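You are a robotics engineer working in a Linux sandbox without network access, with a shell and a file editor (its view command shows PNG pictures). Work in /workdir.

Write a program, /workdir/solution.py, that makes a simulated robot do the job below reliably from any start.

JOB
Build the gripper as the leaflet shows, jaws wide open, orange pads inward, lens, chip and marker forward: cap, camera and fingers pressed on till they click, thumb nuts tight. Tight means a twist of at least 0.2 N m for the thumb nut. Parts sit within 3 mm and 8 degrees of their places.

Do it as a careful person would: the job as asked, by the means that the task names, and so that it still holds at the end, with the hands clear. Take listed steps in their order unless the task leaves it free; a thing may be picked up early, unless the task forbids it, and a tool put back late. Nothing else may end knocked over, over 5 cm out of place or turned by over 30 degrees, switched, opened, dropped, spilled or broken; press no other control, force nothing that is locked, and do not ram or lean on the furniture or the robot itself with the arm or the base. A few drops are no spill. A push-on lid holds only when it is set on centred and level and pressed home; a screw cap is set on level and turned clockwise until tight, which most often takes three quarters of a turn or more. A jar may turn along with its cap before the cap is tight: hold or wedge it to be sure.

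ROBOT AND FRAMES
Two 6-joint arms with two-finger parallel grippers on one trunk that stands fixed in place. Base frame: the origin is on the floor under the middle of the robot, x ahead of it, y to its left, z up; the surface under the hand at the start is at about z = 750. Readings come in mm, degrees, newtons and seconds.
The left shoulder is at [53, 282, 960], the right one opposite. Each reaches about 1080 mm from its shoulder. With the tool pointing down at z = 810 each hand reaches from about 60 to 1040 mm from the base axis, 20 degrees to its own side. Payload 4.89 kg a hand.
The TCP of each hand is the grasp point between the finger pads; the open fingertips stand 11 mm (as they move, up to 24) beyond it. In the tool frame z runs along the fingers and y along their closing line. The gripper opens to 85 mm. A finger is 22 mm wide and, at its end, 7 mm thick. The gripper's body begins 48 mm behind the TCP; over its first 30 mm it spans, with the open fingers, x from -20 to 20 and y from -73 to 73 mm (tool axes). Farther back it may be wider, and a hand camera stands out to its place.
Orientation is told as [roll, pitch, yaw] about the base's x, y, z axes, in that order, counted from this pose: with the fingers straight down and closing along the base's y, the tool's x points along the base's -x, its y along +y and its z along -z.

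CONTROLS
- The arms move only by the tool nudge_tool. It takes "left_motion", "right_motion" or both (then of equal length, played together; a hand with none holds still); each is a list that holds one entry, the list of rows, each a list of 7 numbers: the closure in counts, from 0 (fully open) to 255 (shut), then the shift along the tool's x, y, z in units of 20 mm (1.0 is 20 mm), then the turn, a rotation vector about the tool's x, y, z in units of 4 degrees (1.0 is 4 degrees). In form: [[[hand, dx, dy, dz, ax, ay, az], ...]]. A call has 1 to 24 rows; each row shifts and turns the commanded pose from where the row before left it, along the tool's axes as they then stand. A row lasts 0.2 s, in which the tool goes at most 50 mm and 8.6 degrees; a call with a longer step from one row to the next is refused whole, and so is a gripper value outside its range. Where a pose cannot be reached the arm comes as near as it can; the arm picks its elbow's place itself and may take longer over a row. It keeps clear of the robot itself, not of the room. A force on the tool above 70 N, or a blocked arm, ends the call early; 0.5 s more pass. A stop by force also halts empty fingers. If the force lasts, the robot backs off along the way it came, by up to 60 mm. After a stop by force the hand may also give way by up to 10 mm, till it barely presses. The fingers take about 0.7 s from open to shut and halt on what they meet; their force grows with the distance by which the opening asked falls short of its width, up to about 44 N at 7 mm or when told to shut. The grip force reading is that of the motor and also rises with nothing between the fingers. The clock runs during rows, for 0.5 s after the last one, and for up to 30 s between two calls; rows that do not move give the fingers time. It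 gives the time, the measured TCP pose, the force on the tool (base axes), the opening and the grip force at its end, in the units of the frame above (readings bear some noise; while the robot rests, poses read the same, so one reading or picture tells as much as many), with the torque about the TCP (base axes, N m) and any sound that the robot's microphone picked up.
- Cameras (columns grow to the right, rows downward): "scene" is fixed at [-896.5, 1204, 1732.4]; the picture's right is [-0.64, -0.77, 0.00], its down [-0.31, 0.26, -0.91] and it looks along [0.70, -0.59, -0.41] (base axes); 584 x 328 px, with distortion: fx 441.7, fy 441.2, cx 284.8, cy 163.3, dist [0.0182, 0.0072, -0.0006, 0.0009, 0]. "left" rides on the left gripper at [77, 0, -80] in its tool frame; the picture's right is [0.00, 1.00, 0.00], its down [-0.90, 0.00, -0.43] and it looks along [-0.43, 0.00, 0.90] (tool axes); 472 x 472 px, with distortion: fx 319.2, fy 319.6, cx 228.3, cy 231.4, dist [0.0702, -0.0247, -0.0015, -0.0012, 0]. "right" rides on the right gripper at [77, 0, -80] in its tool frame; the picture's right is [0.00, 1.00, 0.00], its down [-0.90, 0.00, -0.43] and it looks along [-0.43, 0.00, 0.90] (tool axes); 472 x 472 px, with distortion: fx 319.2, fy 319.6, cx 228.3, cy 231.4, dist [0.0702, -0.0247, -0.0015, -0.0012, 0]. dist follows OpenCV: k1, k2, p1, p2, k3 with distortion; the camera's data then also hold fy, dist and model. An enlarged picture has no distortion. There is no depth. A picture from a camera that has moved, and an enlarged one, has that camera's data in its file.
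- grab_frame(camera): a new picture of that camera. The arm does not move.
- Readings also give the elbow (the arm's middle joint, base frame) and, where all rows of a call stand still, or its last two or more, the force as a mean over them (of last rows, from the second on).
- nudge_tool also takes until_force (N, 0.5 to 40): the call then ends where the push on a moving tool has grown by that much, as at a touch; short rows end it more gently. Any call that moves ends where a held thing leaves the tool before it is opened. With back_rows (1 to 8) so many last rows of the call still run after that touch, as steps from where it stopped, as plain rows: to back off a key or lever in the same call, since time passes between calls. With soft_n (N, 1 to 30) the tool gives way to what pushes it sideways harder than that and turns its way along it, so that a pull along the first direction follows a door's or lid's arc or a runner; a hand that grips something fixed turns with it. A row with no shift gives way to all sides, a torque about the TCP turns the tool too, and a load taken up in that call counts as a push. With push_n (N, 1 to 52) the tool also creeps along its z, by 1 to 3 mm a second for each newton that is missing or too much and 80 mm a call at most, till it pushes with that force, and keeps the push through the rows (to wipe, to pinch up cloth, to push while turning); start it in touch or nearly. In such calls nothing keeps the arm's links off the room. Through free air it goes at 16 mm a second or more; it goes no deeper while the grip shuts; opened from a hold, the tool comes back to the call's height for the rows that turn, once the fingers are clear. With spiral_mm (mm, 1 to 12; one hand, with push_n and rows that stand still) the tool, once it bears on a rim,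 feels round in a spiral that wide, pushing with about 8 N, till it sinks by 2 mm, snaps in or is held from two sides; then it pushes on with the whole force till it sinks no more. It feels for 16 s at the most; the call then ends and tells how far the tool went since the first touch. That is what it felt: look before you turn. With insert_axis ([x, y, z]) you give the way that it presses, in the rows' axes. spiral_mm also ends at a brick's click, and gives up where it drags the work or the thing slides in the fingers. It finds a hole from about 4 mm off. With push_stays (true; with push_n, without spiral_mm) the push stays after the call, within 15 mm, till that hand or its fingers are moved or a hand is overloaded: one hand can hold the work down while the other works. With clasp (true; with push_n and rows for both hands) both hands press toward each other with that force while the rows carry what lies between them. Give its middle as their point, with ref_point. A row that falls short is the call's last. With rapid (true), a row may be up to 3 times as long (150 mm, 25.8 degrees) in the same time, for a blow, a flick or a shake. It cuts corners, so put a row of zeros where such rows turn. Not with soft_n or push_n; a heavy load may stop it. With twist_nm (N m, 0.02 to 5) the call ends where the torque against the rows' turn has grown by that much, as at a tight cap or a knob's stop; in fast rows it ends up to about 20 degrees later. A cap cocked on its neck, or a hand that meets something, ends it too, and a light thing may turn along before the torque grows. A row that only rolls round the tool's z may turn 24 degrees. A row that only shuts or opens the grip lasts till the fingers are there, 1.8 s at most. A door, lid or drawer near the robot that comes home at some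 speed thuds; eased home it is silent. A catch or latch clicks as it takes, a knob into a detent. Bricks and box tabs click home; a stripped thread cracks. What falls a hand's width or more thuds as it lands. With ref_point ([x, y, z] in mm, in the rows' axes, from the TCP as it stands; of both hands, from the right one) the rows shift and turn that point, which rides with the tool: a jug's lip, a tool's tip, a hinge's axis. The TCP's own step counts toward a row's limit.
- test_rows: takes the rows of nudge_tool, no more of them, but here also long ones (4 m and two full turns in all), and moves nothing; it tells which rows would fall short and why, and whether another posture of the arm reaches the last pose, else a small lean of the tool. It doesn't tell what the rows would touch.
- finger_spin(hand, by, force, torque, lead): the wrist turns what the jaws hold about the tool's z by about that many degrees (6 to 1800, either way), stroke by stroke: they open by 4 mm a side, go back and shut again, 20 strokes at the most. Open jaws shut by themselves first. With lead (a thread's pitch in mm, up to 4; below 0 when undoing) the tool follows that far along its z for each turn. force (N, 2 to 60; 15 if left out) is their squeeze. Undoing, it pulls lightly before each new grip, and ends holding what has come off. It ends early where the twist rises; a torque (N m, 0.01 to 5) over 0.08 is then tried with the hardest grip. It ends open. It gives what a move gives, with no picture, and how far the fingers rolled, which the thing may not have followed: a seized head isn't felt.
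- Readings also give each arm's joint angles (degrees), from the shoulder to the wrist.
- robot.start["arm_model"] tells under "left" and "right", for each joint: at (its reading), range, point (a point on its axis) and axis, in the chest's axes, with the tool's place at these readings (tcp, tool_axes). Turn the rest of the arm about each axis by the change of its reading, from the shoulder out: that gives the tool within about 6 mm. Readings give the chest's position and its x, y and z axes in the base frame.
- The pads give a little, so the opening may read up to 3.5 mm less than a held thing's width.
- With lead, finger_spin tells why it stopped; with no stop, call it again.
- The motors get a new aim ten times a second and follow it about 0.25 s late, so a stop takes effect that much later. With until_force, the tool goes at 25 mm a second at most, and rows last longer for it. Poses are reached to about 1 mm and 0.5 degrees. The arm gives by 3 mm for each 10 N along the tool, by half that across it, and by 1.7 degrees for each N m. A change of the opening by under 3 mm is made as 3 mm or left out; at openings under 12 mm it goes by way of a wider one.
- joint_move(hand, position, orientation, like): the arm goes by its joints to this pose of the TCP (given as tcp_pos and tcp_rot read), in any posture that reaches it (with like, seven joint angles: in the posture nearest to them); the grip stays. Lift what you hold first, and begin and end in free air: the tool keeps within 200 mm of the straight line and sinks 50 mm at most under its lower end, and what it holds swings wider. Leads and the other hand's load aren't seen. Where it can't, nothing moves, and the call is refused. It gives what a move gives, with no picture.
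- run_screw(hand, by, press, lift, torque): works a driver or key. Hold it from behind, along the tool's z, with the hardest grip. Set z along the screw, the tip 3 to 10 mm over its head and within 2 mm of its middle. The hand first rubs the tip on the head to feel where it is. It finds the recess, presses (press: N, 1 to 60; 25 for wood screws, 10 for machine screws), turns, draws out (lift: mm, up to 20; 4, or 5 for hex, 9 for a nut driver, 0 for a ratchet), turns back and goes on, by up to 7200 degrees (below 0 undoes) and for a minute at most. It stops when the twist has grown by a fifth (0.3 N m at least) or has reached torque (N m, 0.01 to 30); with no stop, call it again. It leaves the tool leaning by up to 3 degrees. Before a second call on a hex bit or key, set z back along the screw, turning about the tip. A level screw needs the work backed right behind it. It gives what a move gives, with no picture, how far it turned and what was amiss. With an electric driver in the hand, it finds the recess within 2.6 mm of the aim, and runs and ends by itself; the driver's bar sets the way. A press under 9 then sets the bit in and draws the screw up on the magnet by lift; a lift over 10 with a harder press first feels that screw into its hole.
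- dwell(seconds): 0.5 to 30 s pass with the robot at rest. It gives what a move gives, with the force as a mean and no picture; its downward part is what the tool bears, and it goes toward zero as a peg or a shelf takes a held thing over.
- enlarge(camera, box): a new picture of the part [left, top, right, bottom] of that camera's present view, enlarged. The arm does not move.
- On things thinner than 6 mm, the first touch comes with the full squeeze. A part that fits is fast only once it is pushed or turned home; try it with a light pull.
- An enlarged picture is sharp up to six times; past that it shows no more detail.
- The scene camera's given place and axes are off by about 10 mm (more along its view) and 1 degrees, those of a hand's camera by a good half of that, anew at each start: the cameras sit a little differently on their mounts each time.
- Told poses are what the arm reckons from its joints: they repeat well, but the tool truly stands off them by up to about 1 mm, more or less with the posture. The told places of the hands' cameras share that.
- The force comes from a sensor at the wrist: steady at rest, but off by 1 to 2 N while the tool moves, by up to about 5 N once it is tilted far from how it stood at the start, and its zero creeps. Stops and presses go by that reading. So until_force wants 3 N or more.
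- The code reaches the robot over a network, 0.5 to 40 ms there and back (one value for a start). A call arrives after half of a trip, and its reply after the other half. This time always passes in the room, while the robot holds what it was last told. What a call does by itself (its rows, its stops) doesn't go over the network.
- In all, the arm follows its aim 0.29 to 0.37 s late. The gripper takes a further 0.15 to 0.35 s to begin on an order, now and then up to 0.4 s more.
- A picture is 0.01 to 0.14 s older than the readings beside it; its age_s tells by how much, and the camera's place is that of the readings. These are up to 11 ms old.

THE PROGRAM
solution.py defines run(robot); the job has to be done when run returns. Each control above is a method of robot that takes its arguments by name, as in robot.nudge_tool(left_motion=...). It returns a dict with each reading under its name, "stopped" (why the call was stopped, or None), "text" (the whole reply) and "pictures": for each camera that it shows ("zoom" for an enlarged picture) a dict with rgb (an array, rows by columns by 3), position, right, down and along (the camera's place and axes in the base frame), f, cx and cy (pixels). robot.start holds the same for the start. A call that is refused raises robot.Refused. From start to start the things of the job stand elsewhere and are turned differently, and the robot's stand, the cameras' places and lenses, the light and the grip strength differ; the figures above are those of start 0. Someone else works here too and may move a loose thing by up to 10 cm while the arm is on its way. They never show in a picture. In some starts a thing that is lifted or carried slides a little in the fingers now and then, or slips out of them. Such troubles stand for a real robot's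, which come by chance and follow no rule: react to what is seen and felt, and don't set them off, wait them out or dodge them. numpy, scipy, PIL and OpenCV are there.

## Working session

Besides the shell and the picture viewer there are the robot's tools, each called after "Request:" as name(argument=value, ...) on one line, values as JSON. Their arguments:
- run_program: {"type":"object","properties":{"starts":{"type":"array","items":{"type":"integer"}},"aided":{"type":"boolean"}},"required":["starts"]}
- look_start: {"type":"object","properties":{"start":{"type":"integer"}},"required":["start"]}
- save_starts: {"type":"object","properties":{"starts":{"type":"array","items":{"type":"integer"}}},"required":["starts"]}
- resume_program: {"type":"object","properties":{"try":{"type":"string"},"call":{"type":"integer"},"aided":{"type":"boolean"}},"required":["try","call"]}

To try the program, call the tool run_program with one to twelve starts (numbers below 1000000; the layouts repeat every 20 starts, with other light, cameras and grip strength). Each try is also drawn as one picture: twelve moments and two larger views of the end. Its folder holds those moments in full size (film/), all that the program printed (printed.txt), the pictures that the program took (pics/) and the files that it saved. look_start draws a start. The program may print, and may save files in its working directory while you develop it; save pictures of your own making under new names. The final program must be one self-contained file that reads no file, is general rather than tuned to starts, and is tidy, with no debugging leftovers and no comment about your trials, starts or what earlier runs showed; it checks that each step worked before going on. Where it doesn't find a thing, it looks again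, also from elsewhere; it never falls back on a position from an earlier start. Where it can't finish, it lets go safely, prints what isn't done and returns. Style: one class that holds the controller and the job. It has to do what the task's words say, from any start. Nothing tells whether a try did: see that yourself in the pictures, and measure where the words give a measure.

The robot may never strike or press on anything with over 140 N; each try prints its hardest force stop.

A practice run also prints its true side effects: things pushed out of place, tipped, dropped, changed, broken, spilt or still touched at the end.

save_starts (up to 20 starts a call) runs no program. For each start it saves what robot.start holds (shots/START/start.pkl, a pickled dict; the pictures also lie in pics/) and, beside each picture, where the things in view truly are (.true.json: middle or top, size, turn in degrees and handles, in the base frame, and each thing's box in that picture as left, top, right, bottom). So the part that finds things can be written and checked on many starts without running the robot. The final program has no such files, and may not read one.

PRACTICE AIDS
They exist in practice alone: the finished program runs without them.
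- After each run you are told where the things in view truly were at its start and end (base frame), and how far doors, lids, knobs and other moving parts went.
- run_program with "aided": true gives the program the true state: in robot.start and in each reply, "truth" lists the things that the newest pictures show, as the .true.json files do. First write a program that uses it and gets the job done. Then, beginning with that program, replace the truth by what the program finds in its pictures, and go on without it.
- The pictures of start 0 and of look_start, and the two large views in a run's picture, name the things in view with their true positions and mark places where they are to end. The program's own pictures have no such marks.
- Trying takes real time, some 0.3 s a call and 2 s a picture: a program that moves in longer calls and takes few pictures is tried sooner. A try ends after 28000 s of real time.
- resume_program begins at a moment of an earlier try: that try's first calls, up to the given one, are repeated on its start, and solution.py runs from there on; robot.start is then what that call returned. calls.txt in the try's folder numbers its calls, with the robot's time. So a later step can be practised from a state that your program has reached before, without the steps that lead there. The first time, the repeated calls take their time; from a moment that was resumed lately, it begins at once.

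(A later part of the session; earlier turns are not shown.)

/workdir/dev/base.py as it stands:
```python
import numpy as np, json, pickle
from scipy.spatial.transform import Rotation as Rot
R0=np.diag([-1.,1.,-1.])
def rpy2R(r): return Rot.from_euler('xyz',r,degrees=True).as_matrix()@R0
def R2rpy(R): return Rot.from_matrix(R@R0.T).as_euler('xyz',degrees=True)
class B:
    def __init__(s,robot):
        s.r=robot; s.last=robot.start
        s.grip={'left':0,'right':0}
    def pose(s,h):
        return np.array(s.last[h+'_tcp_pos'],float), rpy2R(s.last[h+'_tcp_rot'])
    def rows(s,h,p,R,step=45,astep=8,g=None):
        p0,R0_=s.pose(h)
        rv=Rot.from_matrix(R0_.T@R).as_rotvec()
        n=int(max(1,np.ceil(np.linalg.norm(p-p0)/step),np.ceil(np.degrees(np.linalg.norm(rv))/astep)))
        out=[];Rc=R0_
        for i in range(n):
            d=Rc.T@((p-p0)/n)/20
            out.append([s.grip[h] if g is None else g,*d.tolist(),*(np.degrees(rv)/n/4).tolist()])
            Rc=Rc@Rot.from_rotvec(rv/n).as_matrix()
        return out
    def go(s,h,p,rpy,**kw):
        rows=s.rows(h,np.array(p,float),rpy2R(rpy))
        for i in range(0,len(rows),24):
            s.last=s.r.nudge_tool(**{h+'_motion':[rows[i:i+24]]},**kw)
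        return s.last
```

View /workdir/pics/a.png

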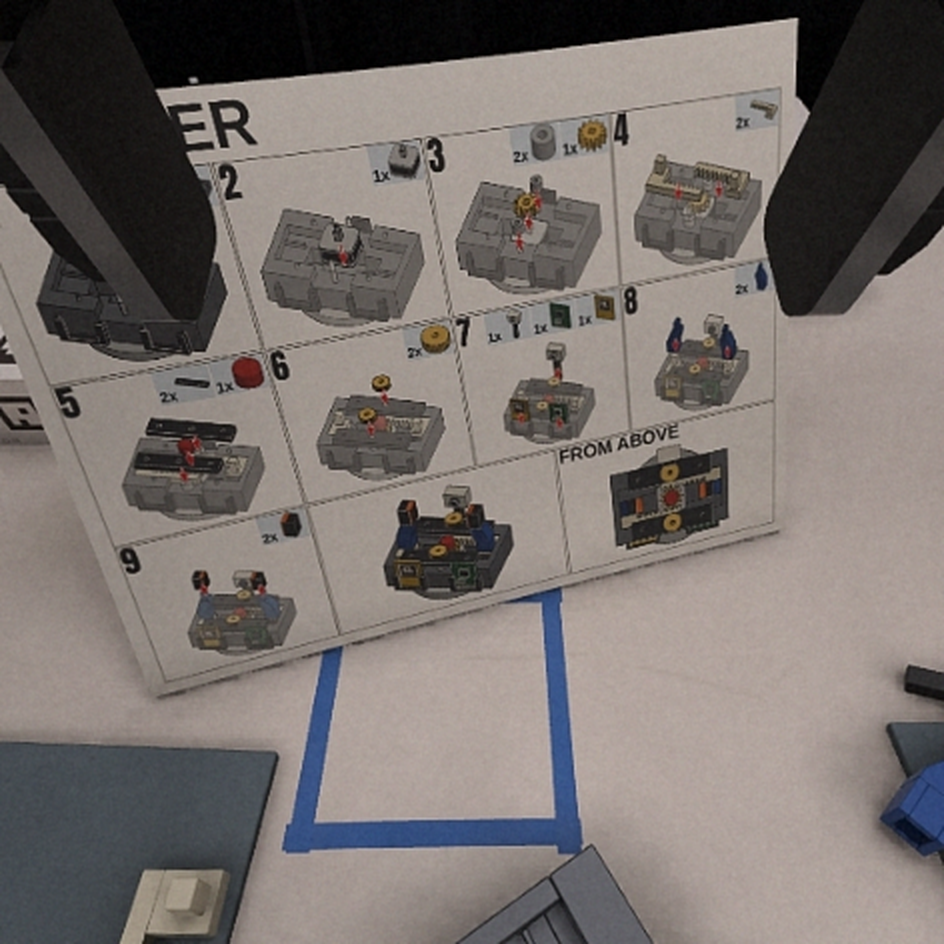

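```bash
cd /workdir; cat dev/base.py > solution.py; cat >> solution.py <<'EOF'
def run(robot):
    b=B(robot)
    b.go('left',[600,400,1050],[0,0,0])
    r=b.go('right',[720,-50,1080],[0,-15,0])
    r=robot.grab_frame(camera='right')
    for (x,y) in [(340,250),(530,220),(700,190),(190,445),(380,410),(550,375),(700,345),(240,590),(450,540),(670,490)]:
        x=471-x/2;y=471-y/2
        r=robot.enlarge(camera='right',box=[int(x-45),int(y-45),int(x+45),int(y+45)])
    r=b.go('right',[720,40,1080],[0,-15,0])
    r=robot.grab_frame(camera='right')
    r=robot.enlarge(camera='right',box=[250,270,370,390])
EOF
```

```text
(no output)
```

Request:
run_program(starts=[0])

```text
start 0: the program ran to its end; ended at 5 s after 16 calls; force stops 0; side effects: none; picture: runs/005_start0/film.png
truly, at the start (base frame, mm): gripper body middle [601.0, -92.0, 789.0], turned -150.0 degrees; gear motor middle [534.0, 244.0, 780.0], turned 178.0 degrees; pinion gear middle [527.0, 175.0, 764.0], turned -8.0 degrees; gear rack middle [619.0, 338.0, 771.0], turned -121.0 degrees; guide roller middle [688.0, 312.0, 764.0], turned 37.0 degrees; cover strip middle [520.0, -342.0, 762.0], turned 129.0 degrees; rubber fingertip middle [694.0, -539.0, 761.0], turned -173.0 degrees; gear rack middle [655.0, 97.0, 774.0], turned -2.0 degrees; guide roller middle [699.0, 236.0, 764.0], turned -94.0 degrees; cover strip middle [640.0, -357.0, 763.0], turned -90.0 degrees; rubber fingertip middle [708.0, -424.0, 774.0], turned 92.0 degrees; marker tile middle [680.0, -460.0, 785.0], turned -90.0 degrees; driver card middle [738.0, -460.0, 785.0], turned -90.0 degrees; shaft cap middle [783.0, 303.0, 757.0], turned 153.0 degrees; thumb nut middle [583.0, 148.0, 765.0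], turned -106.0 degrees; gripper finger middle [735.0, -280.0, 769.0], turned 41.0 degrees
truly, at the end (base frame, mm): gripper body middle [601.0, -92.0, 789.0], turned -150.0 degrees; gear motor middle [534.0, 244.0, 780.0], turned 178.0 degrees; pinion gear middle [527.0, 175.0, 764.0], turned -8.0 degrees; gear rack middle [619.0, 338.0, 771.0], turned -121.0 degrees; guide roller middle [688.0, 312.0, 764.0], turned 37.0 degrees; cover strip middle [520.0, -342.0, 762.0], turned 129.0 degrees; rubber fingertip middle [694.0, -539.0, 761.0], turned -173.0 degrees; gear rack middle [655.0, 97.0, 774.0], turned -2.0 degrees; guide roller middle [699.0, 236.0, 764.0], turned -94.0 degrees; cover strip middle [640.0, -357.0, 763.0], turned -90.0 degrees; rubber fingertip middle [708.0, -424.0, 774.0], turned 92.0 degrees; marker tile middle [680.0, -460.0, 785.0], turned -90.0 degrees; driver card middle [738.0, -460.0, 785.0], turned -90.0 degrees; shaft cap middle [783.0, 303.0, 757.0], turned 153.0 degrees; thumb nut middle [583.0, 148.0, 765.0], turned -106.0 degrees; thumb nut middle [523.0, 76.0, 762.0], turned 176.0 degrees
```

```bash
cd /workdir; cat > dev/mont.py <<'EOF'
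import sys
from PIL import Image, ImageDraw
def mont(files,out,cols=3,rot=0,size=472,label=True):
    ims=[]
    for f in files:
        im=Image.open(f).convert('RGB')
        if rot: im=im.rotate(rot)
        s=size/max(im.size); im=im.resize((int(im.size[0]*s),int(im.size[1]*s)),Image.LANCZOS)
        if label: ImageDraw.Draw(im).text((3,3),f.split('/')[-1],fill=(255,255,0))
        ims.append(im)
    rows=(len(ims)+cols-1)//cols
    M=Image.new('RGB',(cols*size,rows*size))
    for i,im in enumerate(ims): M.paste(im,((i%cols)*size,(i//cols)*size))
    M.save(out)
if __name__=='__main__':
    mont(sys.argv[5:],sys.argv[1],int(sys.argv[2]),int(sys.argv[3]),int(sys.argv[4]))
EOF
d=runs/005_start0/pics; f=($d/*zoom.png); python3 dev/mont.py pics/a.png 2 180 700 ${f[@]:0:4}; python3 dev/mont.py pics/b.png 2 180 700 ${f[@]:4:4};python3 dev/mont.py pics/c.png 2 180 700 ${f[@]:8:4}
```

```text
(no output)
```

View /workdir/pics/a.png

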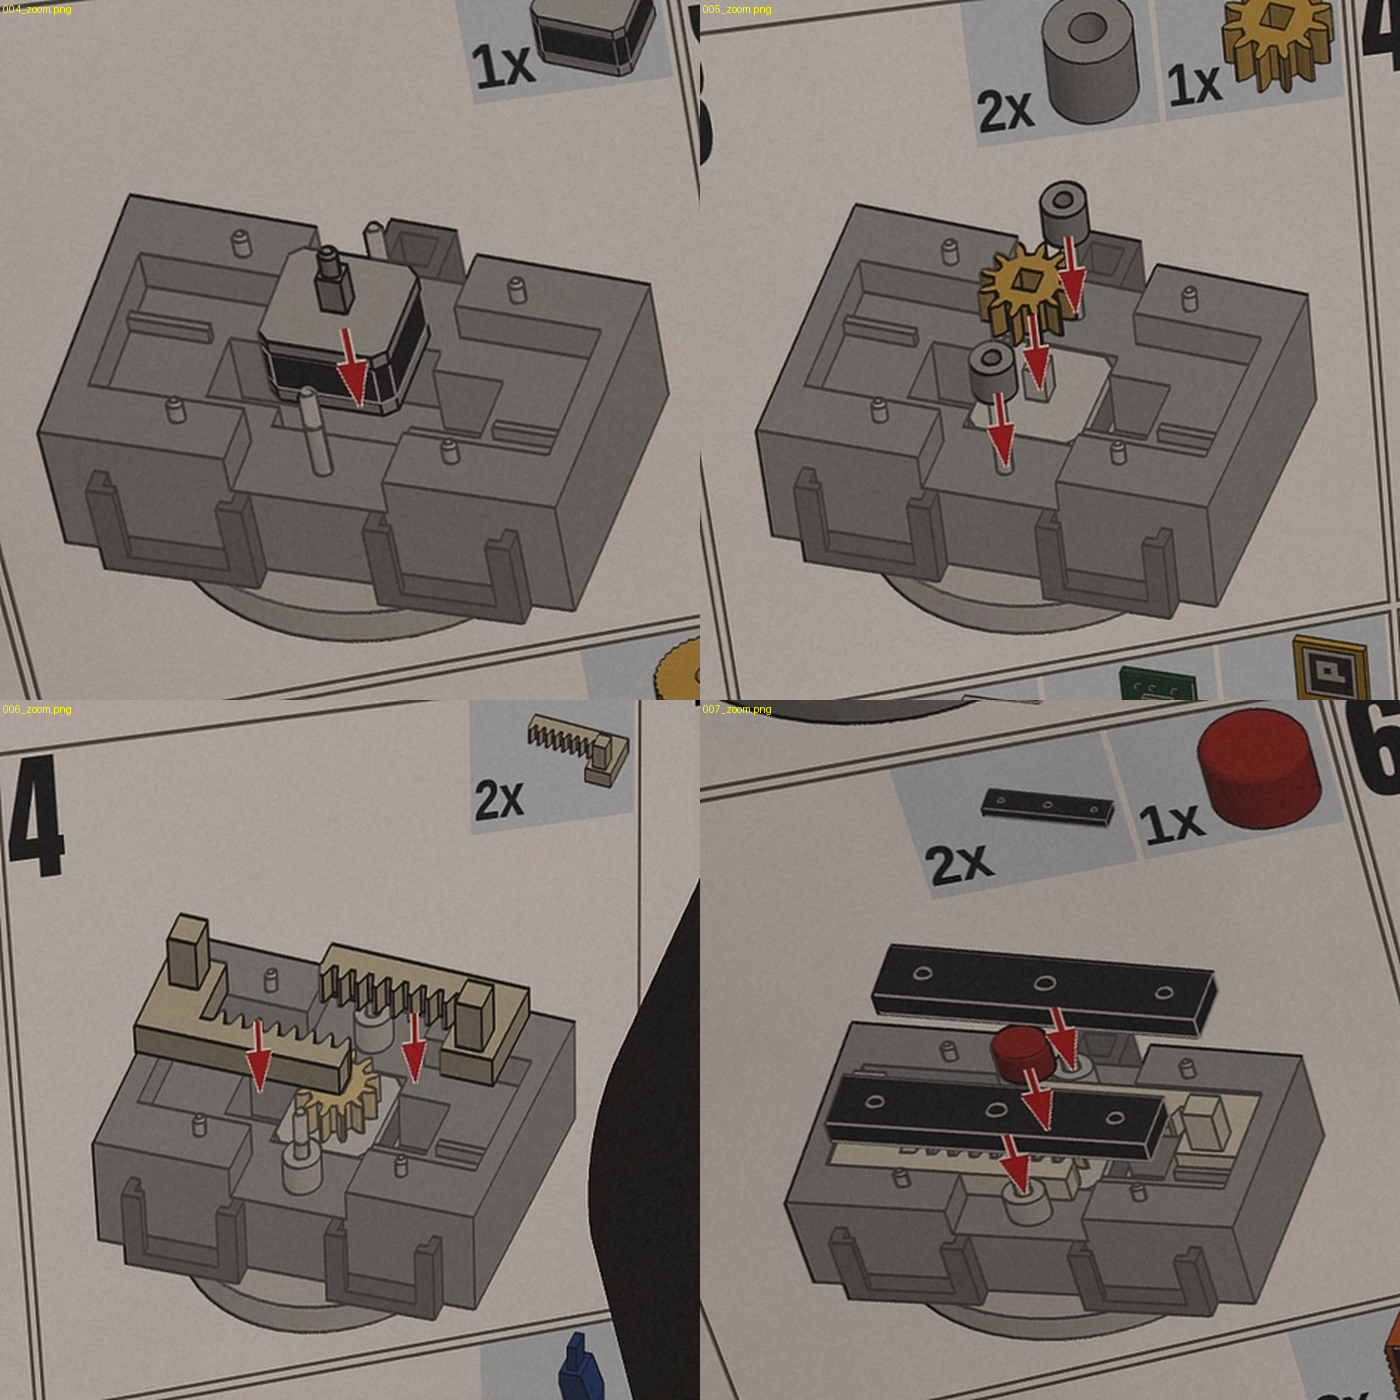

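View /workdir/pics/b.png

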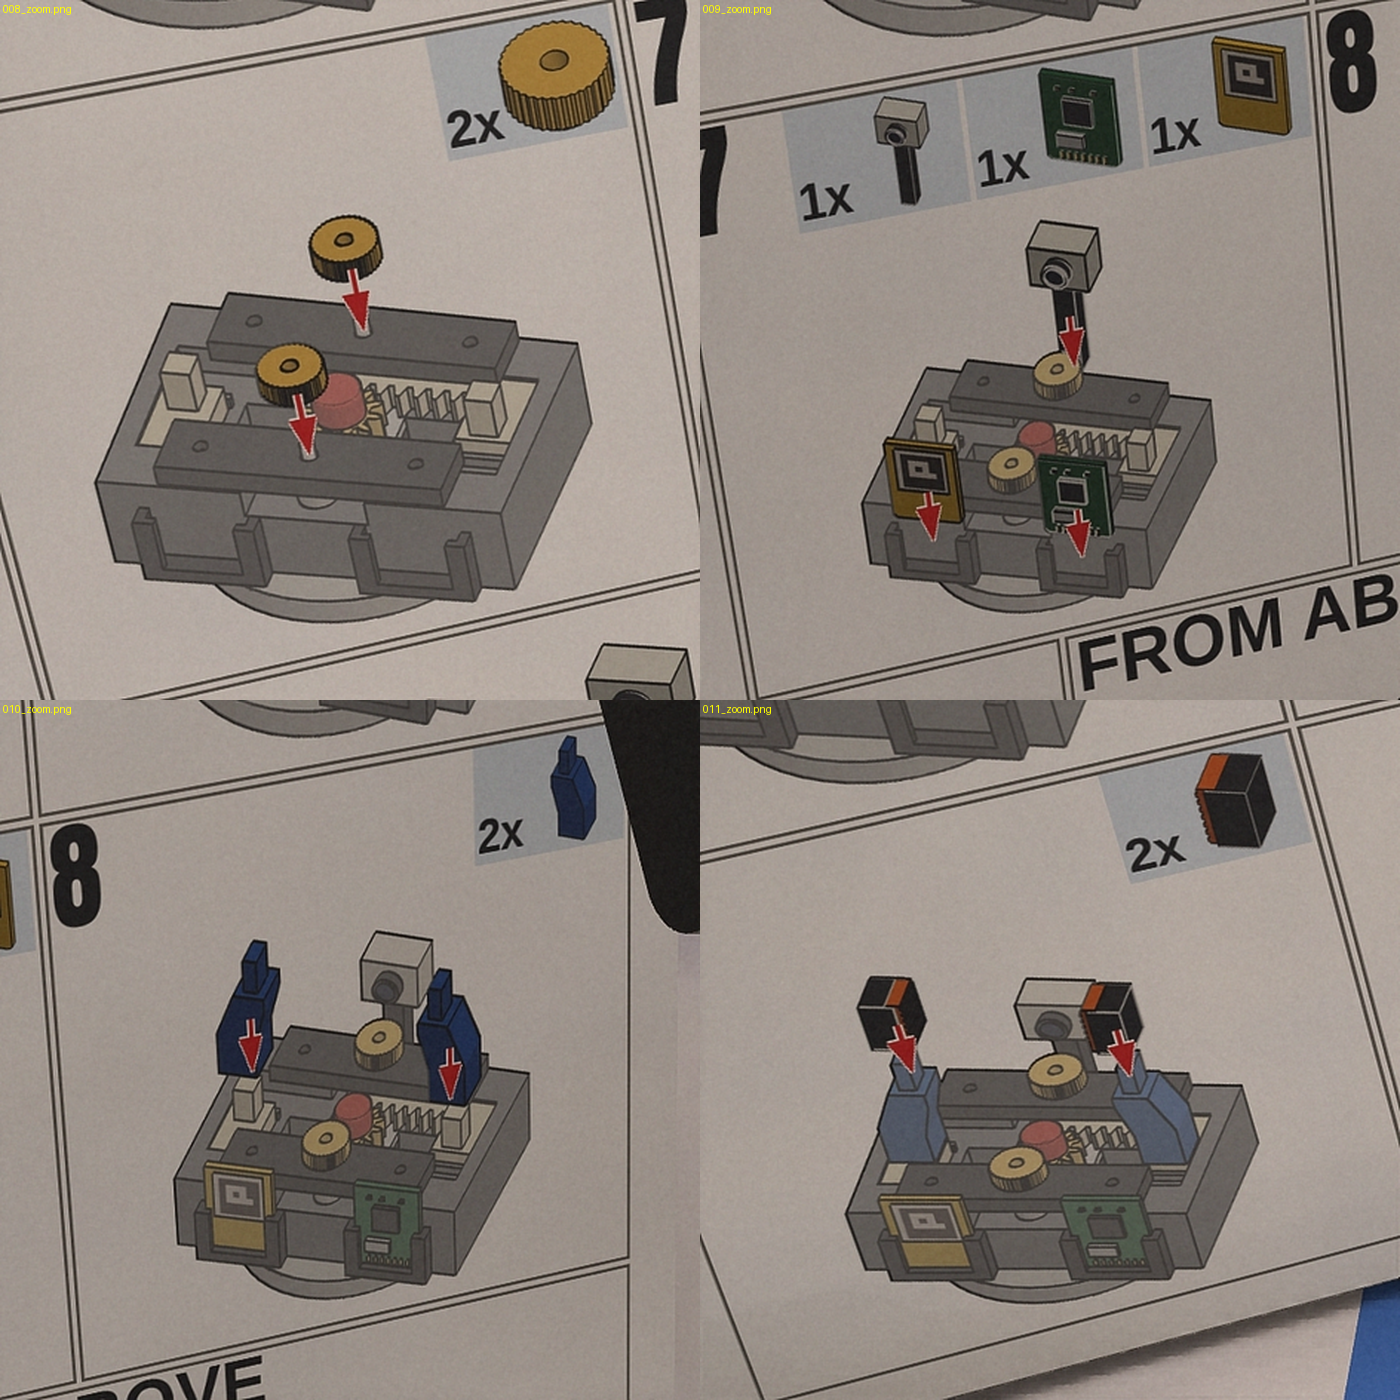

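View /workdir/pics/c.png

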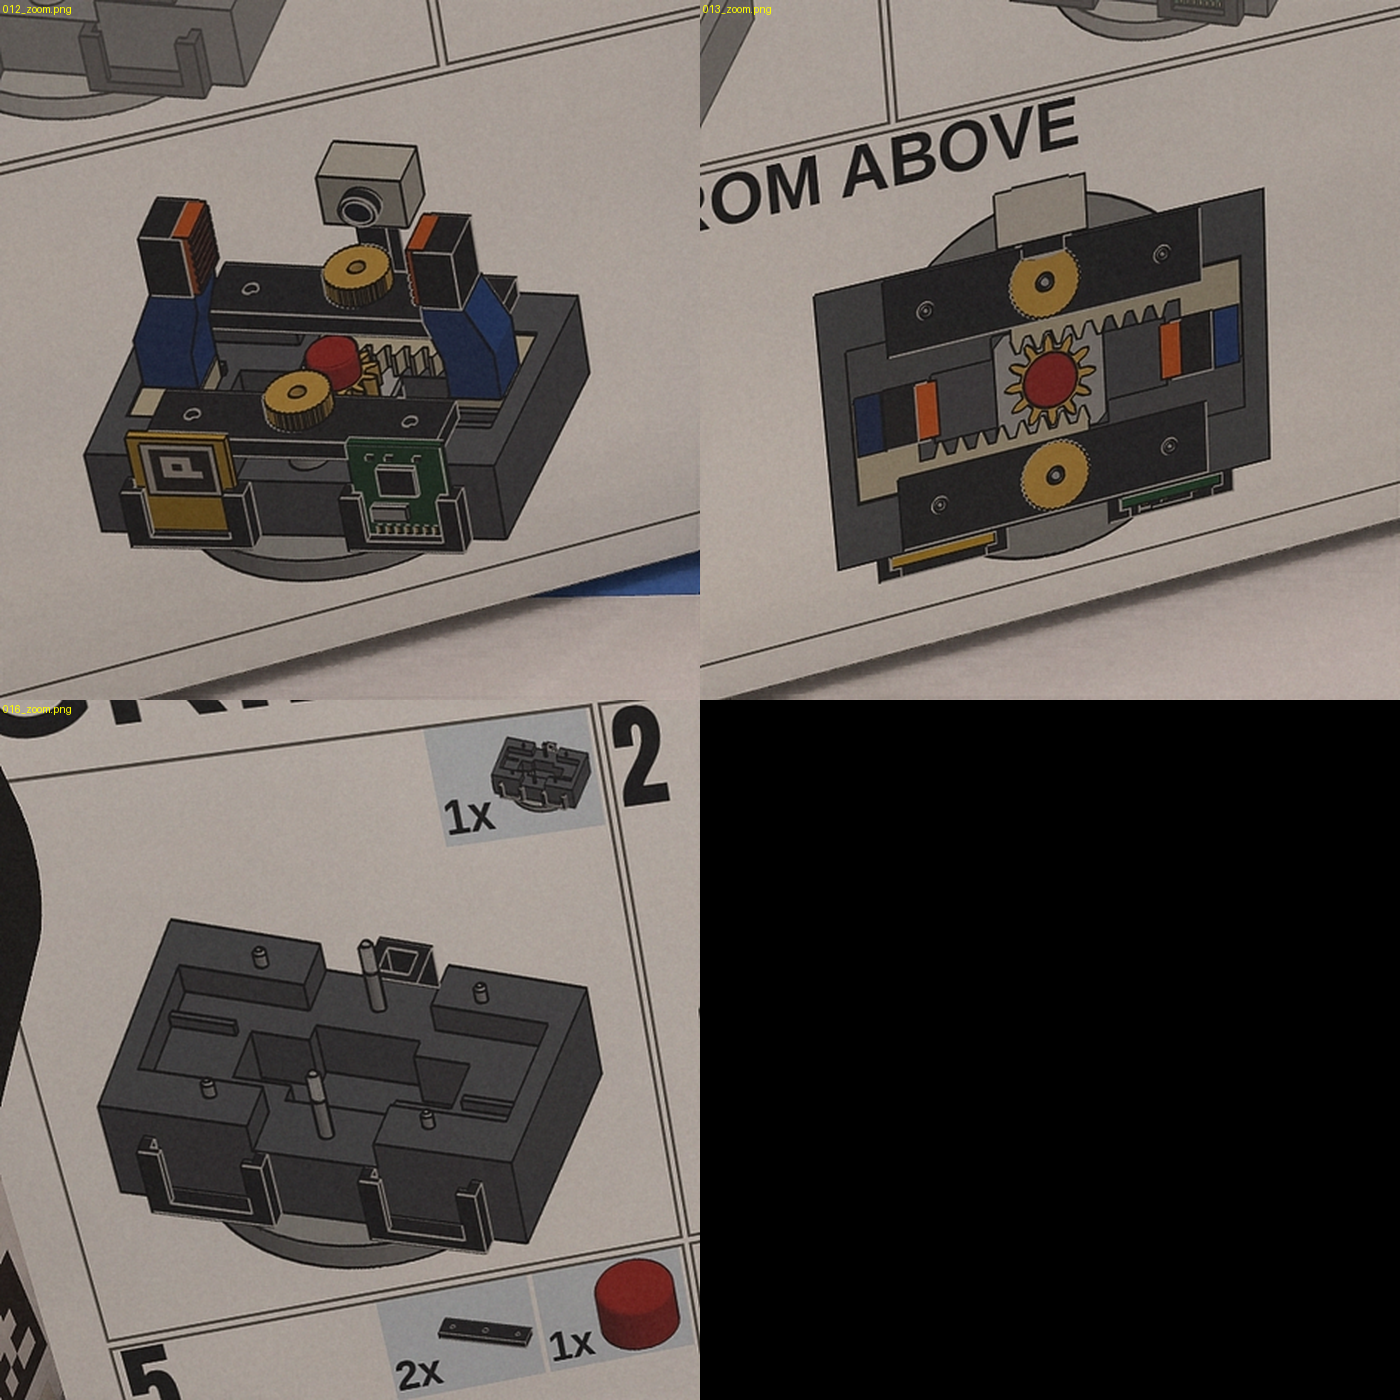

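```bash
cd /workdir; python3 -c "
import json,glob,collections
D=collections.defaultdict(list)
for s in range(20):
    seen={}
    for f in glob.glob(f'shots/{s}/pics/*.true.json'):
        for t in json.load(open(f))['things']:
            seen[(t['name'],tuple(t['centre']))]=t
    for t in seen.values(): D[t['name']].append((s,t))
for n,l in D.items():
    print('==',n,set(tuple(t['size']) for s,t in l),set(k for s,t in l for k in t))
    print('; '.join(f\"{s}:{int(t['centre'][0])},{int(t['centre'][1])},{int(t['centre'][2])} y{int(t['yaw'])} t{t['tilt']}\" for s,t in l))
"
```

```text
== gripper body {(170.0, 142.0, 78.0)} {'foot_top_z', 'centre', 'box', 'yaw', 'size', 'tilt', 'name'}
0:601,-92,789 y-150 t0; 1:584,59,789 y-141 t0; 2:590,-78,789 y-146 t0; 3:510,-10,789 y13 t0; 4:692,-110,789 y120 t0; 5:536,-42,789 y-165 t0; 6:564,32,789 y12 t0; 7:669,-22,789 y-24 t0; 8:561,-116,789 y-94 t0; 9:667,-30,789 y-139 t0; 10:699,93,789 y-154 t0; 11:607,-28,789 y-32 t0; 12:704,57,789 y162 t0; 13:555,-35,789 y-169 t0; 14:474,-80,789 y-34 t0; 15:592,-40,789 y8 t0; 16:598,18,789 y17 t0; 17:492,-55,789 y9 t0; 18:475,-102,789 y89 t0; 19:614,-65,789 y-151 t0
== gear motor {(42.0, 42.0, 45.0)} {'foot_top_z', 'centre', 'box', 'yaw', 'size', 'tilt', 'name'}
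0:534,244,780 y178 t0; 1:476,474,772 y-75 t0; 2:557,376,777 y-120 t13; 3:476,370,780 y-81 t0; 4:642,278,780 y-60 t0; 5:483,304,780 y172 t0; 6:447,469,779 y162 t18; 7:597,427,777 y-146 t12; 8:576,241,780 y66 t0; 9:799,268,780 y59 t0; 10:623,481,780 y-80 t0; 11:551,357,777 y-80 t16; 12:622,493,780 y-10 t0; 13:525,409,780 y35 t0; 14:434,289,780 y-31 t0; 15:512,324,780 y179 t0; 16:546,401,780 y-119 t0; 17:459,365,778 y94 t20; 18:425,307,780 y-115 t0; 19:725,378,777 y-126 t12
== pinion gear {(35.0, 35.0, 12.0)} {'foot_top_z', 'centre', 'box', 'yaw', 'size', 'tilt', 'name'}
0:527,175,764 y-8 t0; 1:540,386,764 y-97 t0; 2:652,323,764 y73 t0; 3:425,244,763 y154 t27; 4:630,190,764 y-80 t0; 5:611,270,764 y47 t0; 6:451,353,764 y27 t0; 7:524,362,763 y-78 t28; 8:693,162,764 y-106 t0; 9:589,248,764 y-111 t0; 10:769,434,764 y111 t0; 11:590,226,764 y-76 t0; 12:608,432,764 y29 t0; 13:483,282,764 y117 t0; 14:438,197,764 y-42 t0; 15:495,216,764 y61 t0; 16:539,303,764 y-85 t0; 17:500,270,764 y170 t0; 18:388,198,764 y-133 t0; 19:558,241,764 y9 t0
== gear rack {(89.0, 37.0, 32.0)} {'foot_top_z', 'centre', 'box', 'yaw', 'size', 'tilt', 'name'}
0:619,338,771 y-121 t8; 0:655,97,774 y-2 t0; 1:593,382,774 y-89 t0; 1:596,260,774 y-89 t0; 2:738,365,773 y25 t12; 2:576,96,771 y83 t7; 3:565,425,772 y-12 t14; 3:555,238,774 y-89 t0; 4:706,253,774 y-90 t0; 4:706,131,774 y-90 t0; 5:597,368,770 y-154 t11; 5:552,117,774 y11 t0; 6:543,431,774 y-72 t0; 6:553,286,774 y-88 t0; 7:653,348,774 y-94 t0; 7:662,163,774 y130 t0; 8:541,169,774 y-165 t0; 8:614,54,772 y103 t8; 9:702,293,774 y100 t0; 9:675,186,774 y-89 t0; 10:700,447,774 y-88 t0; 10:706,326,774 y-88 t0; 11:661,293,774 y-86 t0; 11:756,339,774 y-22 t0; 12:725,444,774 y-96 t0; 12:669,246,769 y15 t16; 13:622,414,774 y-61 t0; 13:540,194,774 y79 t0; 14:551,259,774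 y42 t0; 14:528,133,774 y173 t0; 15:606,303,774 y-90 t0; 15:606,181,774 y-90 t0; 16:669,330,774 y80 t0; 16:634,220,774 y-99 t0; 17:558,304,774 y-86 t0; 17:451,136,774 y-96 t0; 18:613,230,774 y167 t0; 18:432,113,774 y161 t0; 19:588,332,774 y89 t0; 19:671,100,772 y139 t8
== guide roller {(16.0, 15.0, 12.0)} {'foot_top_z', 'centre', 'box', 'yaw', 'size', 'tilt', 'name'}
0:688,312,764 y37 t0; 0:699,236,764 y-94 t0; 1:659,470,756 y-83 t0; 1:535,296,764 y106 t0; 2:514,289,758 y-94 t90; 2:640,271,764 y153 t0; 3:644,401,764 y-122 t0; 3:554,352,764 y-52 t0; 4:756,197,764 y-137 t0; 4:750,296,764 y-32 t0; 5:584,189,764 y-71 t0; 5:479,257,764 y-63 t0; 6:504,357,764 y14 t0; 6:625,388,764 y-88 t0; 7:610,360,764 y126 t0; 7:727,305,764 y27 t0; 8:651,247,764 y25 t0; 8:469,286,758 y92 t90; 9:597,353,764 y-97 t0; 9:634,236,764 y176 t0; 10:764,490,764 y-68 t0; 10:712,524,756 y68 t0; 11:749,258,764 y-163 t0; 11:545,243,764 y-165 t0; 12:793,462,764 y-122 t0; 12:777,432,764 y-179 t0; 13:535,340,764 y114 t0; 13:485,336,764 y104 t0; 14:629,199,764 y-105 t0; 14:640,274,764 y149 t0; 15:620,374,756 y-179 t0; 15:652,301,764 y-162 t0; 16:620,413,760 y-161 t38; 16:626,354,764 y-158 t0; 17:612,264,764 y118 t0; 17:450,281,764 y-76 t0; 18:521,203,764 y141 t0; 18:549,321,758 y-177 t90; 19:645,205,764 y-9 t0; 19:748,259,764 y-1 t0
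== cover strip {(120.0, 28.0, 10.0)} {'foot_top_z', 'centre', 'yaw', 'size', 'tilt', 'name'}
0:520,-342,762 y129 t8; 0:640,-357,763 y-90 t0; 1:518,-192,763 y-90 t0; 1:576,-192,763 y-90 t0; 2:522,-294,762 y-43 t8; 2:626,-292,763 y-90 t0; 3:449,-219,763 y88 t0; 3:574,-251,763 y-99 t0; 4:597,-387,763 y92 t0; 4:646,-399,763 y94 t0; 5:472,-313,761 y-98 t16; 5:613,-310,763 y-4 t0; 6:621,-368,760 y-11 t11; 6:520,-192,763 y-87 t0; 7:515,-280,761 y-120 t8; 7:626,-242,763 y-90 t0; 8:472,-306,762 y4 t7; 8:576,-342,763 y-90 t0; 9:812,-274,763 y67 t0; 9:674,-297,763 y-75 t0; 10:588,-64,761 y-175 t27; 10:676,-142,763 y-90 t0; 11:547,-230,763 y-104 t0; 11:626,-292,763 y-90 t0; 12:593,-302,763 y-81 t0; 12:676,-142,763 y-90 t0; 13:485,-261,763 y-81 t0; 13:564,-255,763 y-97 t0; 14:432,-485,763 y163 t0; 14:526,-342,763 y-90 t0; 15:518,-292,763 y-90 t0; 15:576,-292,763 y-90 t0; 16:526,-400,762 y-74 t14; 16:626,-242,763 y-90 t0; 17:435,-320,763 y116 t0; 17:526,-292,763 y-90 t0; 18:398,-271,763 y-51 t0; 18:476,-427,763 y-101 t0; 19:522,-344,761 y-104 t13; 19:626,-292,763 y-90 t0
== rubber fingertip {(20.0, 23.0, 32.0)} {'foot_top_z', 'centre', 'yaw', 'size', 'tilt', 'name'}
0:694,-539,761 y-173 t90; 0:708,-424,774 y92 t0; 1:488,-331,774 y-14 t0; 1:591,-339,774 y-35 t0; 2:504,-410,761 y-85 t90; 2:603,-422,774 y175 t0; 3:444,-425,766 y-2 t0; 3:498,-332,774 y-2 t0; 4:728,-526,766 y-119 t0; 4:692,-457,774 y-87 t0; 5:673,-225,774 y-8 t0; 5:548,-436,774 y-146 t0; 6:442,-228,774 y29 t0; 6:608,-202,774 y113 t0; 7:668,-217,774 y34 t0; 7:633,-382,774 y-104 t0; 8:484,-535,760 y-102 t90; 8:553,-450,774 y138 t0; 9:584,-215,774 y-158 t0; 9:742,-327,774 y116 t0; 10:849,-212,760 y-16 t90; 10:686,-300,774 y-132 t0; 11:506,-337,760 y-25 t90; 11:744,-332,774 y-95 t0; 12:719,-335,761 y-175 t90; 12:786,-201,774 y-156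 t0; 13:733,-319,766 y84 t0; 13:565,-358,774 y89 t0; 14:520,-506,774 y78 t0; 14:472,-402,774 y170 t0; 15:481,-267,774 y-178 t0; 15:525,-444,774 y-168 t0; 16:494,-176,761 y110 t90; 16:709,-384,774 y178 t0; 17:683,-325,766 y0 t0; 17:516,-429,774 y170 t0; 18:514,-306,774 y-158 t0; 18:575,-389,774 y-176 t0; 19:768,-427,774 y-168 t0; 19:602,-397,774 y99 t0
== marker tile {(40.0, 4.0, 54.0)} {'foot_top_z', 'centre', 'yaw', 'size', 'tilt', 'name'}
0:680,-460,785 y-90 t0; 1:630,-310,785 y-90 t0; 2:680,-410,785 y-90 t0; 3:580,-360,785 y-90 t0; 4:730,-460,785 y-90 t0; 5:630,-410,785 y-90 t0; 6:580,-307,785 y-87 t0; 7:680,-360,785 y-90 t0; 8:630,-460,785 y-90 t0; 9:730,-391,785 y-90 t0; 10:730,-260,785 y-90 t0; 11:680,-410,785 y-90 t0; 12:730,-260,785 y-90 t0; 13:624,-357,785 y-91 t0; 14:580,-460,785 y-90 t0; 15:630,-410,785 y-90 t0; 16:680,-360,785 y-90 t0; 17:580,-410,785 y-90 t0; 18:520,-460,785 y-97 t0; 19:680,-410,785 y-90 t0
== driver card {(40.0, 7.0, 54.0)} {'foot_top_z', 'centre', 'yaw', 'size', 'tilt', 'name'}
0:738,-460,785 y-90 t0; 1:688,-310,785 y-90 t0; 2:738,-410,785 y-90 t0; 3:638,-360,785 y-90 t0; 4:788,-460,785 y-90 t0; 5:688,-410,785 y-90 t0; 6:638,-304,785 y-87 t0; 7:738,-360,785 y-90 t0; 8:688,-460,785 y-90 t0; 9:789,-390,785 y-90 t0; 10:788,-260,785 y-90 t0; 11:738,-410,785 y-90 t0; 12:788,-260,785 y-90 t0; 13:683,-357,785 y-91 t0; 14:638,-460,785 y-90 t0; 15:688,-410,785 y-90 t0; 16:738,-360,785 y-90 t0; 17:638,-410,785 y-90 t0; 18:578,-467,785 y-97 t0; 19:738,-410,785 y-90 t0
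== shaft cap {(21.0, 21.0, 14.0)} {'foot_top_z', 'centre', 'box', 'yaw', 'size', 'tilt', 'name'}
0:783,303,757 y153 t0; 1:469,420,765 y-23 t0; 2:662,179,765 y-92 t0; 3:677,285,762 y-16 t38; 4:661,90,765 y-172 t0; 5:472,214,765 y-13 t0; 6:437,263,765 y153 t0; 7:511,156,760 y-11 t88; 8:492,45,757 y-142 t0; 9:586,175,765 y130 t0; 10:647,320,765 y-38 t0; 11:578,131,765 y87 t0; 12:566,265,757 y159 t0; 13:710,334,765 y-38 t0; 14:442,62,762 y-51 t43; 15:459,147,760 y102 t88; 16:761,178,760 y-101 t85; 17:631,107,757 y116 t0; 18:597,56,757 y1 t0; 19:801,160,760 y79 t88
== thumb nut {(27.0, 27.0, 15.0)} {'foot_top_z', 'centre', 'box', 'yaw', 'size', 'tilt', 'name'}
0:583,148,765 y-106 t0; 1:684,395,765 y127 t0; 2:728,296,765 y-65 t0; 3:610,337,765 y160 t0; 4:789,241,765 y-8 t0; 5:664,188,765 y-102 t0; 6:641,341,765 y-124 t0; 7:742,239,765 y-100 t0; 8:706,317,761 y-67 t46; 9:782,214,765 y-95 t0; 10:796,356,765 y141 t0; 11:568,295,765 y78 t0; 12:792,354,765 y-96 t0; 13:684,275,765 y-92 t0; 14:605,159,765 y27 t0; 15:705,367,761 y-177 t45; 16:734,381,765 y39 t0; 17:643,373,761 y38 t47; 18:582,170,765 y-90 t0; 19:742,221,765 y-89 t0
== gripper finger {(28.0, 22.0, 72.0)} {'foot_top_z', 'centre', 'yaw', 'size', 'tilt', 'name'}
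0:735,-280,769 y41 t90; 1:463,-120,765 y-27 t87; 2:790,-399,761 y-157 t90; 3:411,-339,764 y-128 t101; 4:830,-376,766 y164 t95; 5:720,-335,769 y148 t90; 6:640,-144,769 y75 t90; 7:792,-244,761 y174 t90; 8:733,-323,761 y-168 t90; 9:576,-264,769 y-74 t90; 10:610,-262,769 y-35 t90; 11:690,-281,769 y-113 t90; 12:561,-87,761 y-11 t90; 13:702,-419,765 y104 t87; 14:416,-404,767 y132 t83; 15:662,-226,769 y135 t90; 16:518,-277,765 y-163 t97; 17:433,-451,769 y-107 t90; 18:633,-413,763 y-158 t87; 19:585,-491,760 y9 t109
```

```bash
cd /workdir; python3 -c "
import pickle,numpy as np
from PIL import Image, ImageDraw
for k in range(2):
    M=Image.new('RGB',(4*400,5*400))
    for i in range(10):
        s=k*10+i
        d=pickle.load(open(f'shots/{s}/start.pkl','rb'))
        for j,c in enumerate(['right','left']):
            im=Image.fromarray(d['pictures'][c]['rgb']).resize((400,400),Image.LANCZOS)
            ImageDraw.Draw(im).text((3,3),str(s),fill=(255,255,0))
            M.paste(im,((i%2)*800+j*400,(i//2)*400))
    M.save(f'pics/all{k}.png')
"
```

```text
(no output)
```

View /workdir/pics/all0.png

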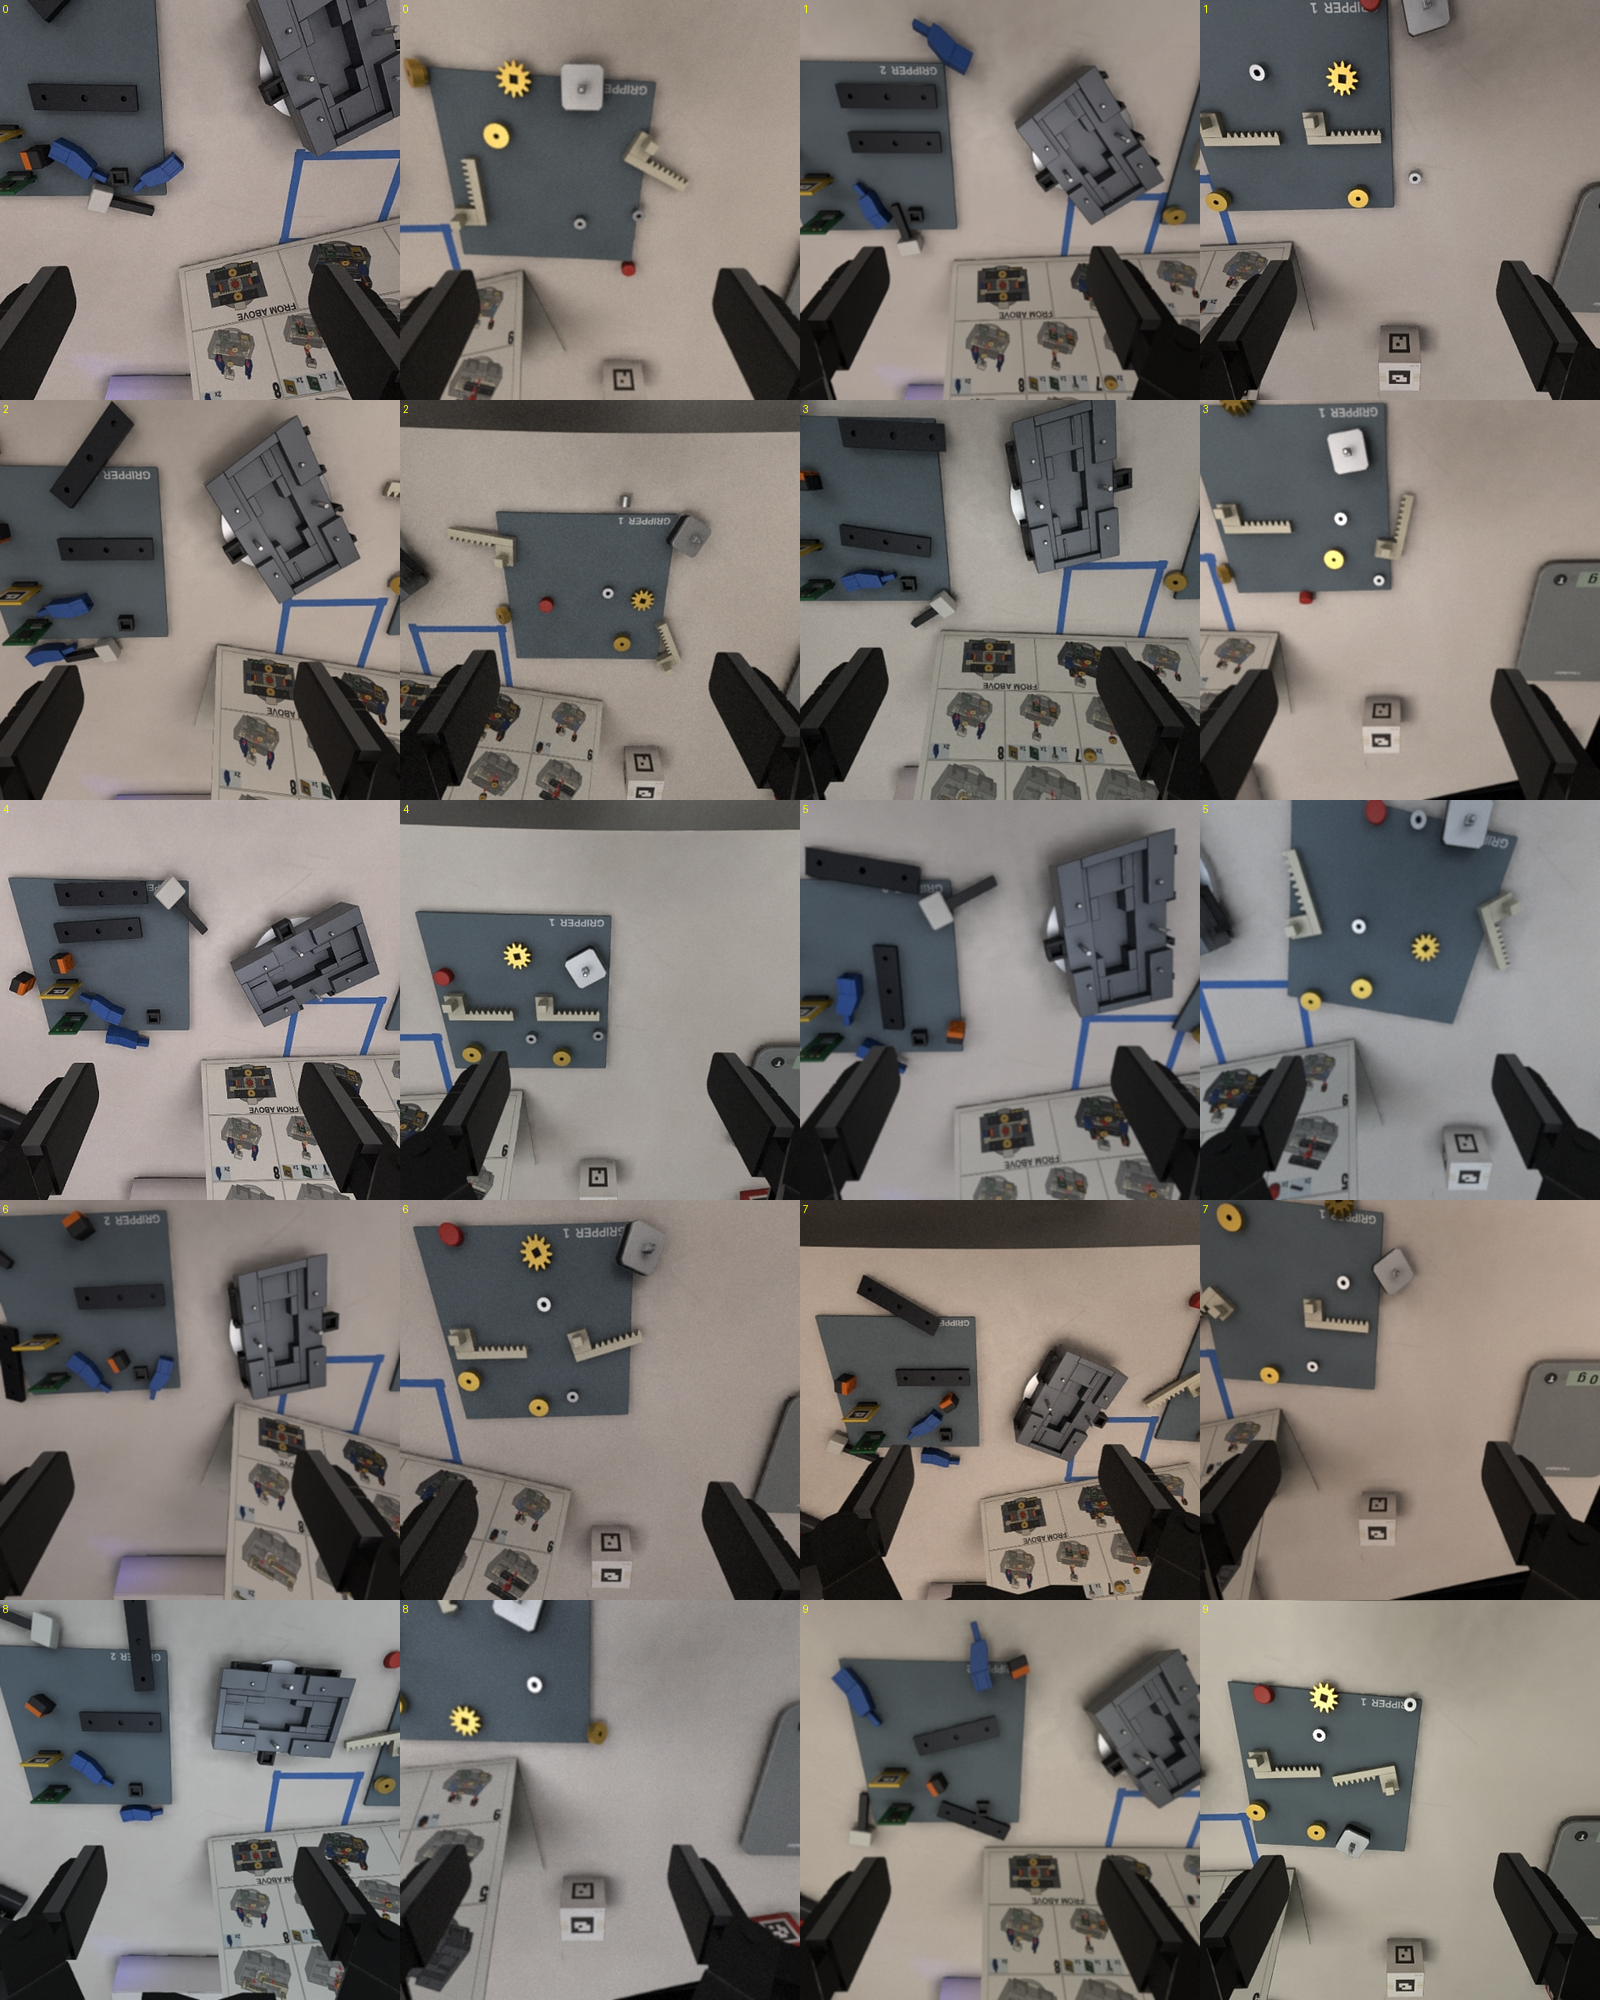

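```bash
cd /workdir
cat dev/base.py > solution.py; cat >> solution.py <<'EOF'
import time
def run(robot):
    b=B(robot)
    def show(tag,h='right'):
        r=b.last; print(tag,r['clock'],r[h+'_tcp_pos'],r[h+'_tcp_rot'],r[h+'_ft_force'],r[h+'_gripper_width'],r[h+'_finger_force'])
    t=time.time()
    for tgt,rp in (([600,-200,950],[0,0,30]),([620,-230,900],[0,20,-60]),([620.5,-230,900],[0,20,-60]),([620.5,-230.3,899.7],[0,20,-60.2])):
        b.go('right',tgt,rp); show('go')
        b.last=robot.dwell(seconds=0.5); show('dwell')
        b.last=robot.nudge_tool(right_motion=[[[0,0,0,0,0,0,0]]]); show('zero')
        b.go('right',tgt,rp); show('corr')
        b.go('right',tgt,rp); show('corr')
        b.go('right',tgt,rp); show('corr')
    print('t',time.time()-t); t=time.time()
    for g in list(range(0,256,20))+[255,240,230,220,210,200,100,0]:
        b.last=robot.nudge_tool(right_motion=[[[g,0,0,0,0,0,0]]]); show('g%d'%g)
    print('t',time.time()-t); t=time.time()
    for i in range(3): robot.grab_frame(camera='right')
    print('t',time.time()-t); t=time.time()
    for i in range(3): r=robot.enlarge(camera='right',box=[100,100,300,200])
    print('t',time.time()-t,r['pictures']['zoom']['rgb'].shape); t=time.time()
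    r=robot.enlarge(camera='right',box=[100.5,100.25,150,150]);print({k:(v if k!='rgb' else v.shape) for k,v in r['pictures']['zoom'].items()})
    r=robot.enlarge(camera='right',box=[0,0,472,472]);print({k:(v if k!='rgb' else v.shape) for k,v in r['pictures']['zoom'].items()})
    r=robot.grab_frame(camera='right');print({k:(v if k!='rgb' else v.shape) for k,v in r['pictures']['right'].items()})
    print(robot.test_rows(right_motion=[[[0,0,0,0,0,0,30],[0,30,0,0,0,0,0]]]))
    print([a for a in dir(robot) if not a.startswith('_')])
    t=time.time(); a=np.random.rand(600,600); 
    for i in range(20): a@a
    print('cpu',time.time()-t)
    import cv2,scipy; print(cv2.__version__,scipy.__version__,np.__version__, hasattr(cv2,'SIFT_create'))
EOF
python3 -c "
import numpy as np,time,cv2,scipy
t=time.time(); a=np.random.rand(600,600)
for i in range(20): a@a
print(time.time()-t,cv2.__version__,scipy.__version__,np.__version__)"
```

```text
0.10184741020202637 4.12.0 1.16.1 2.3.5
```

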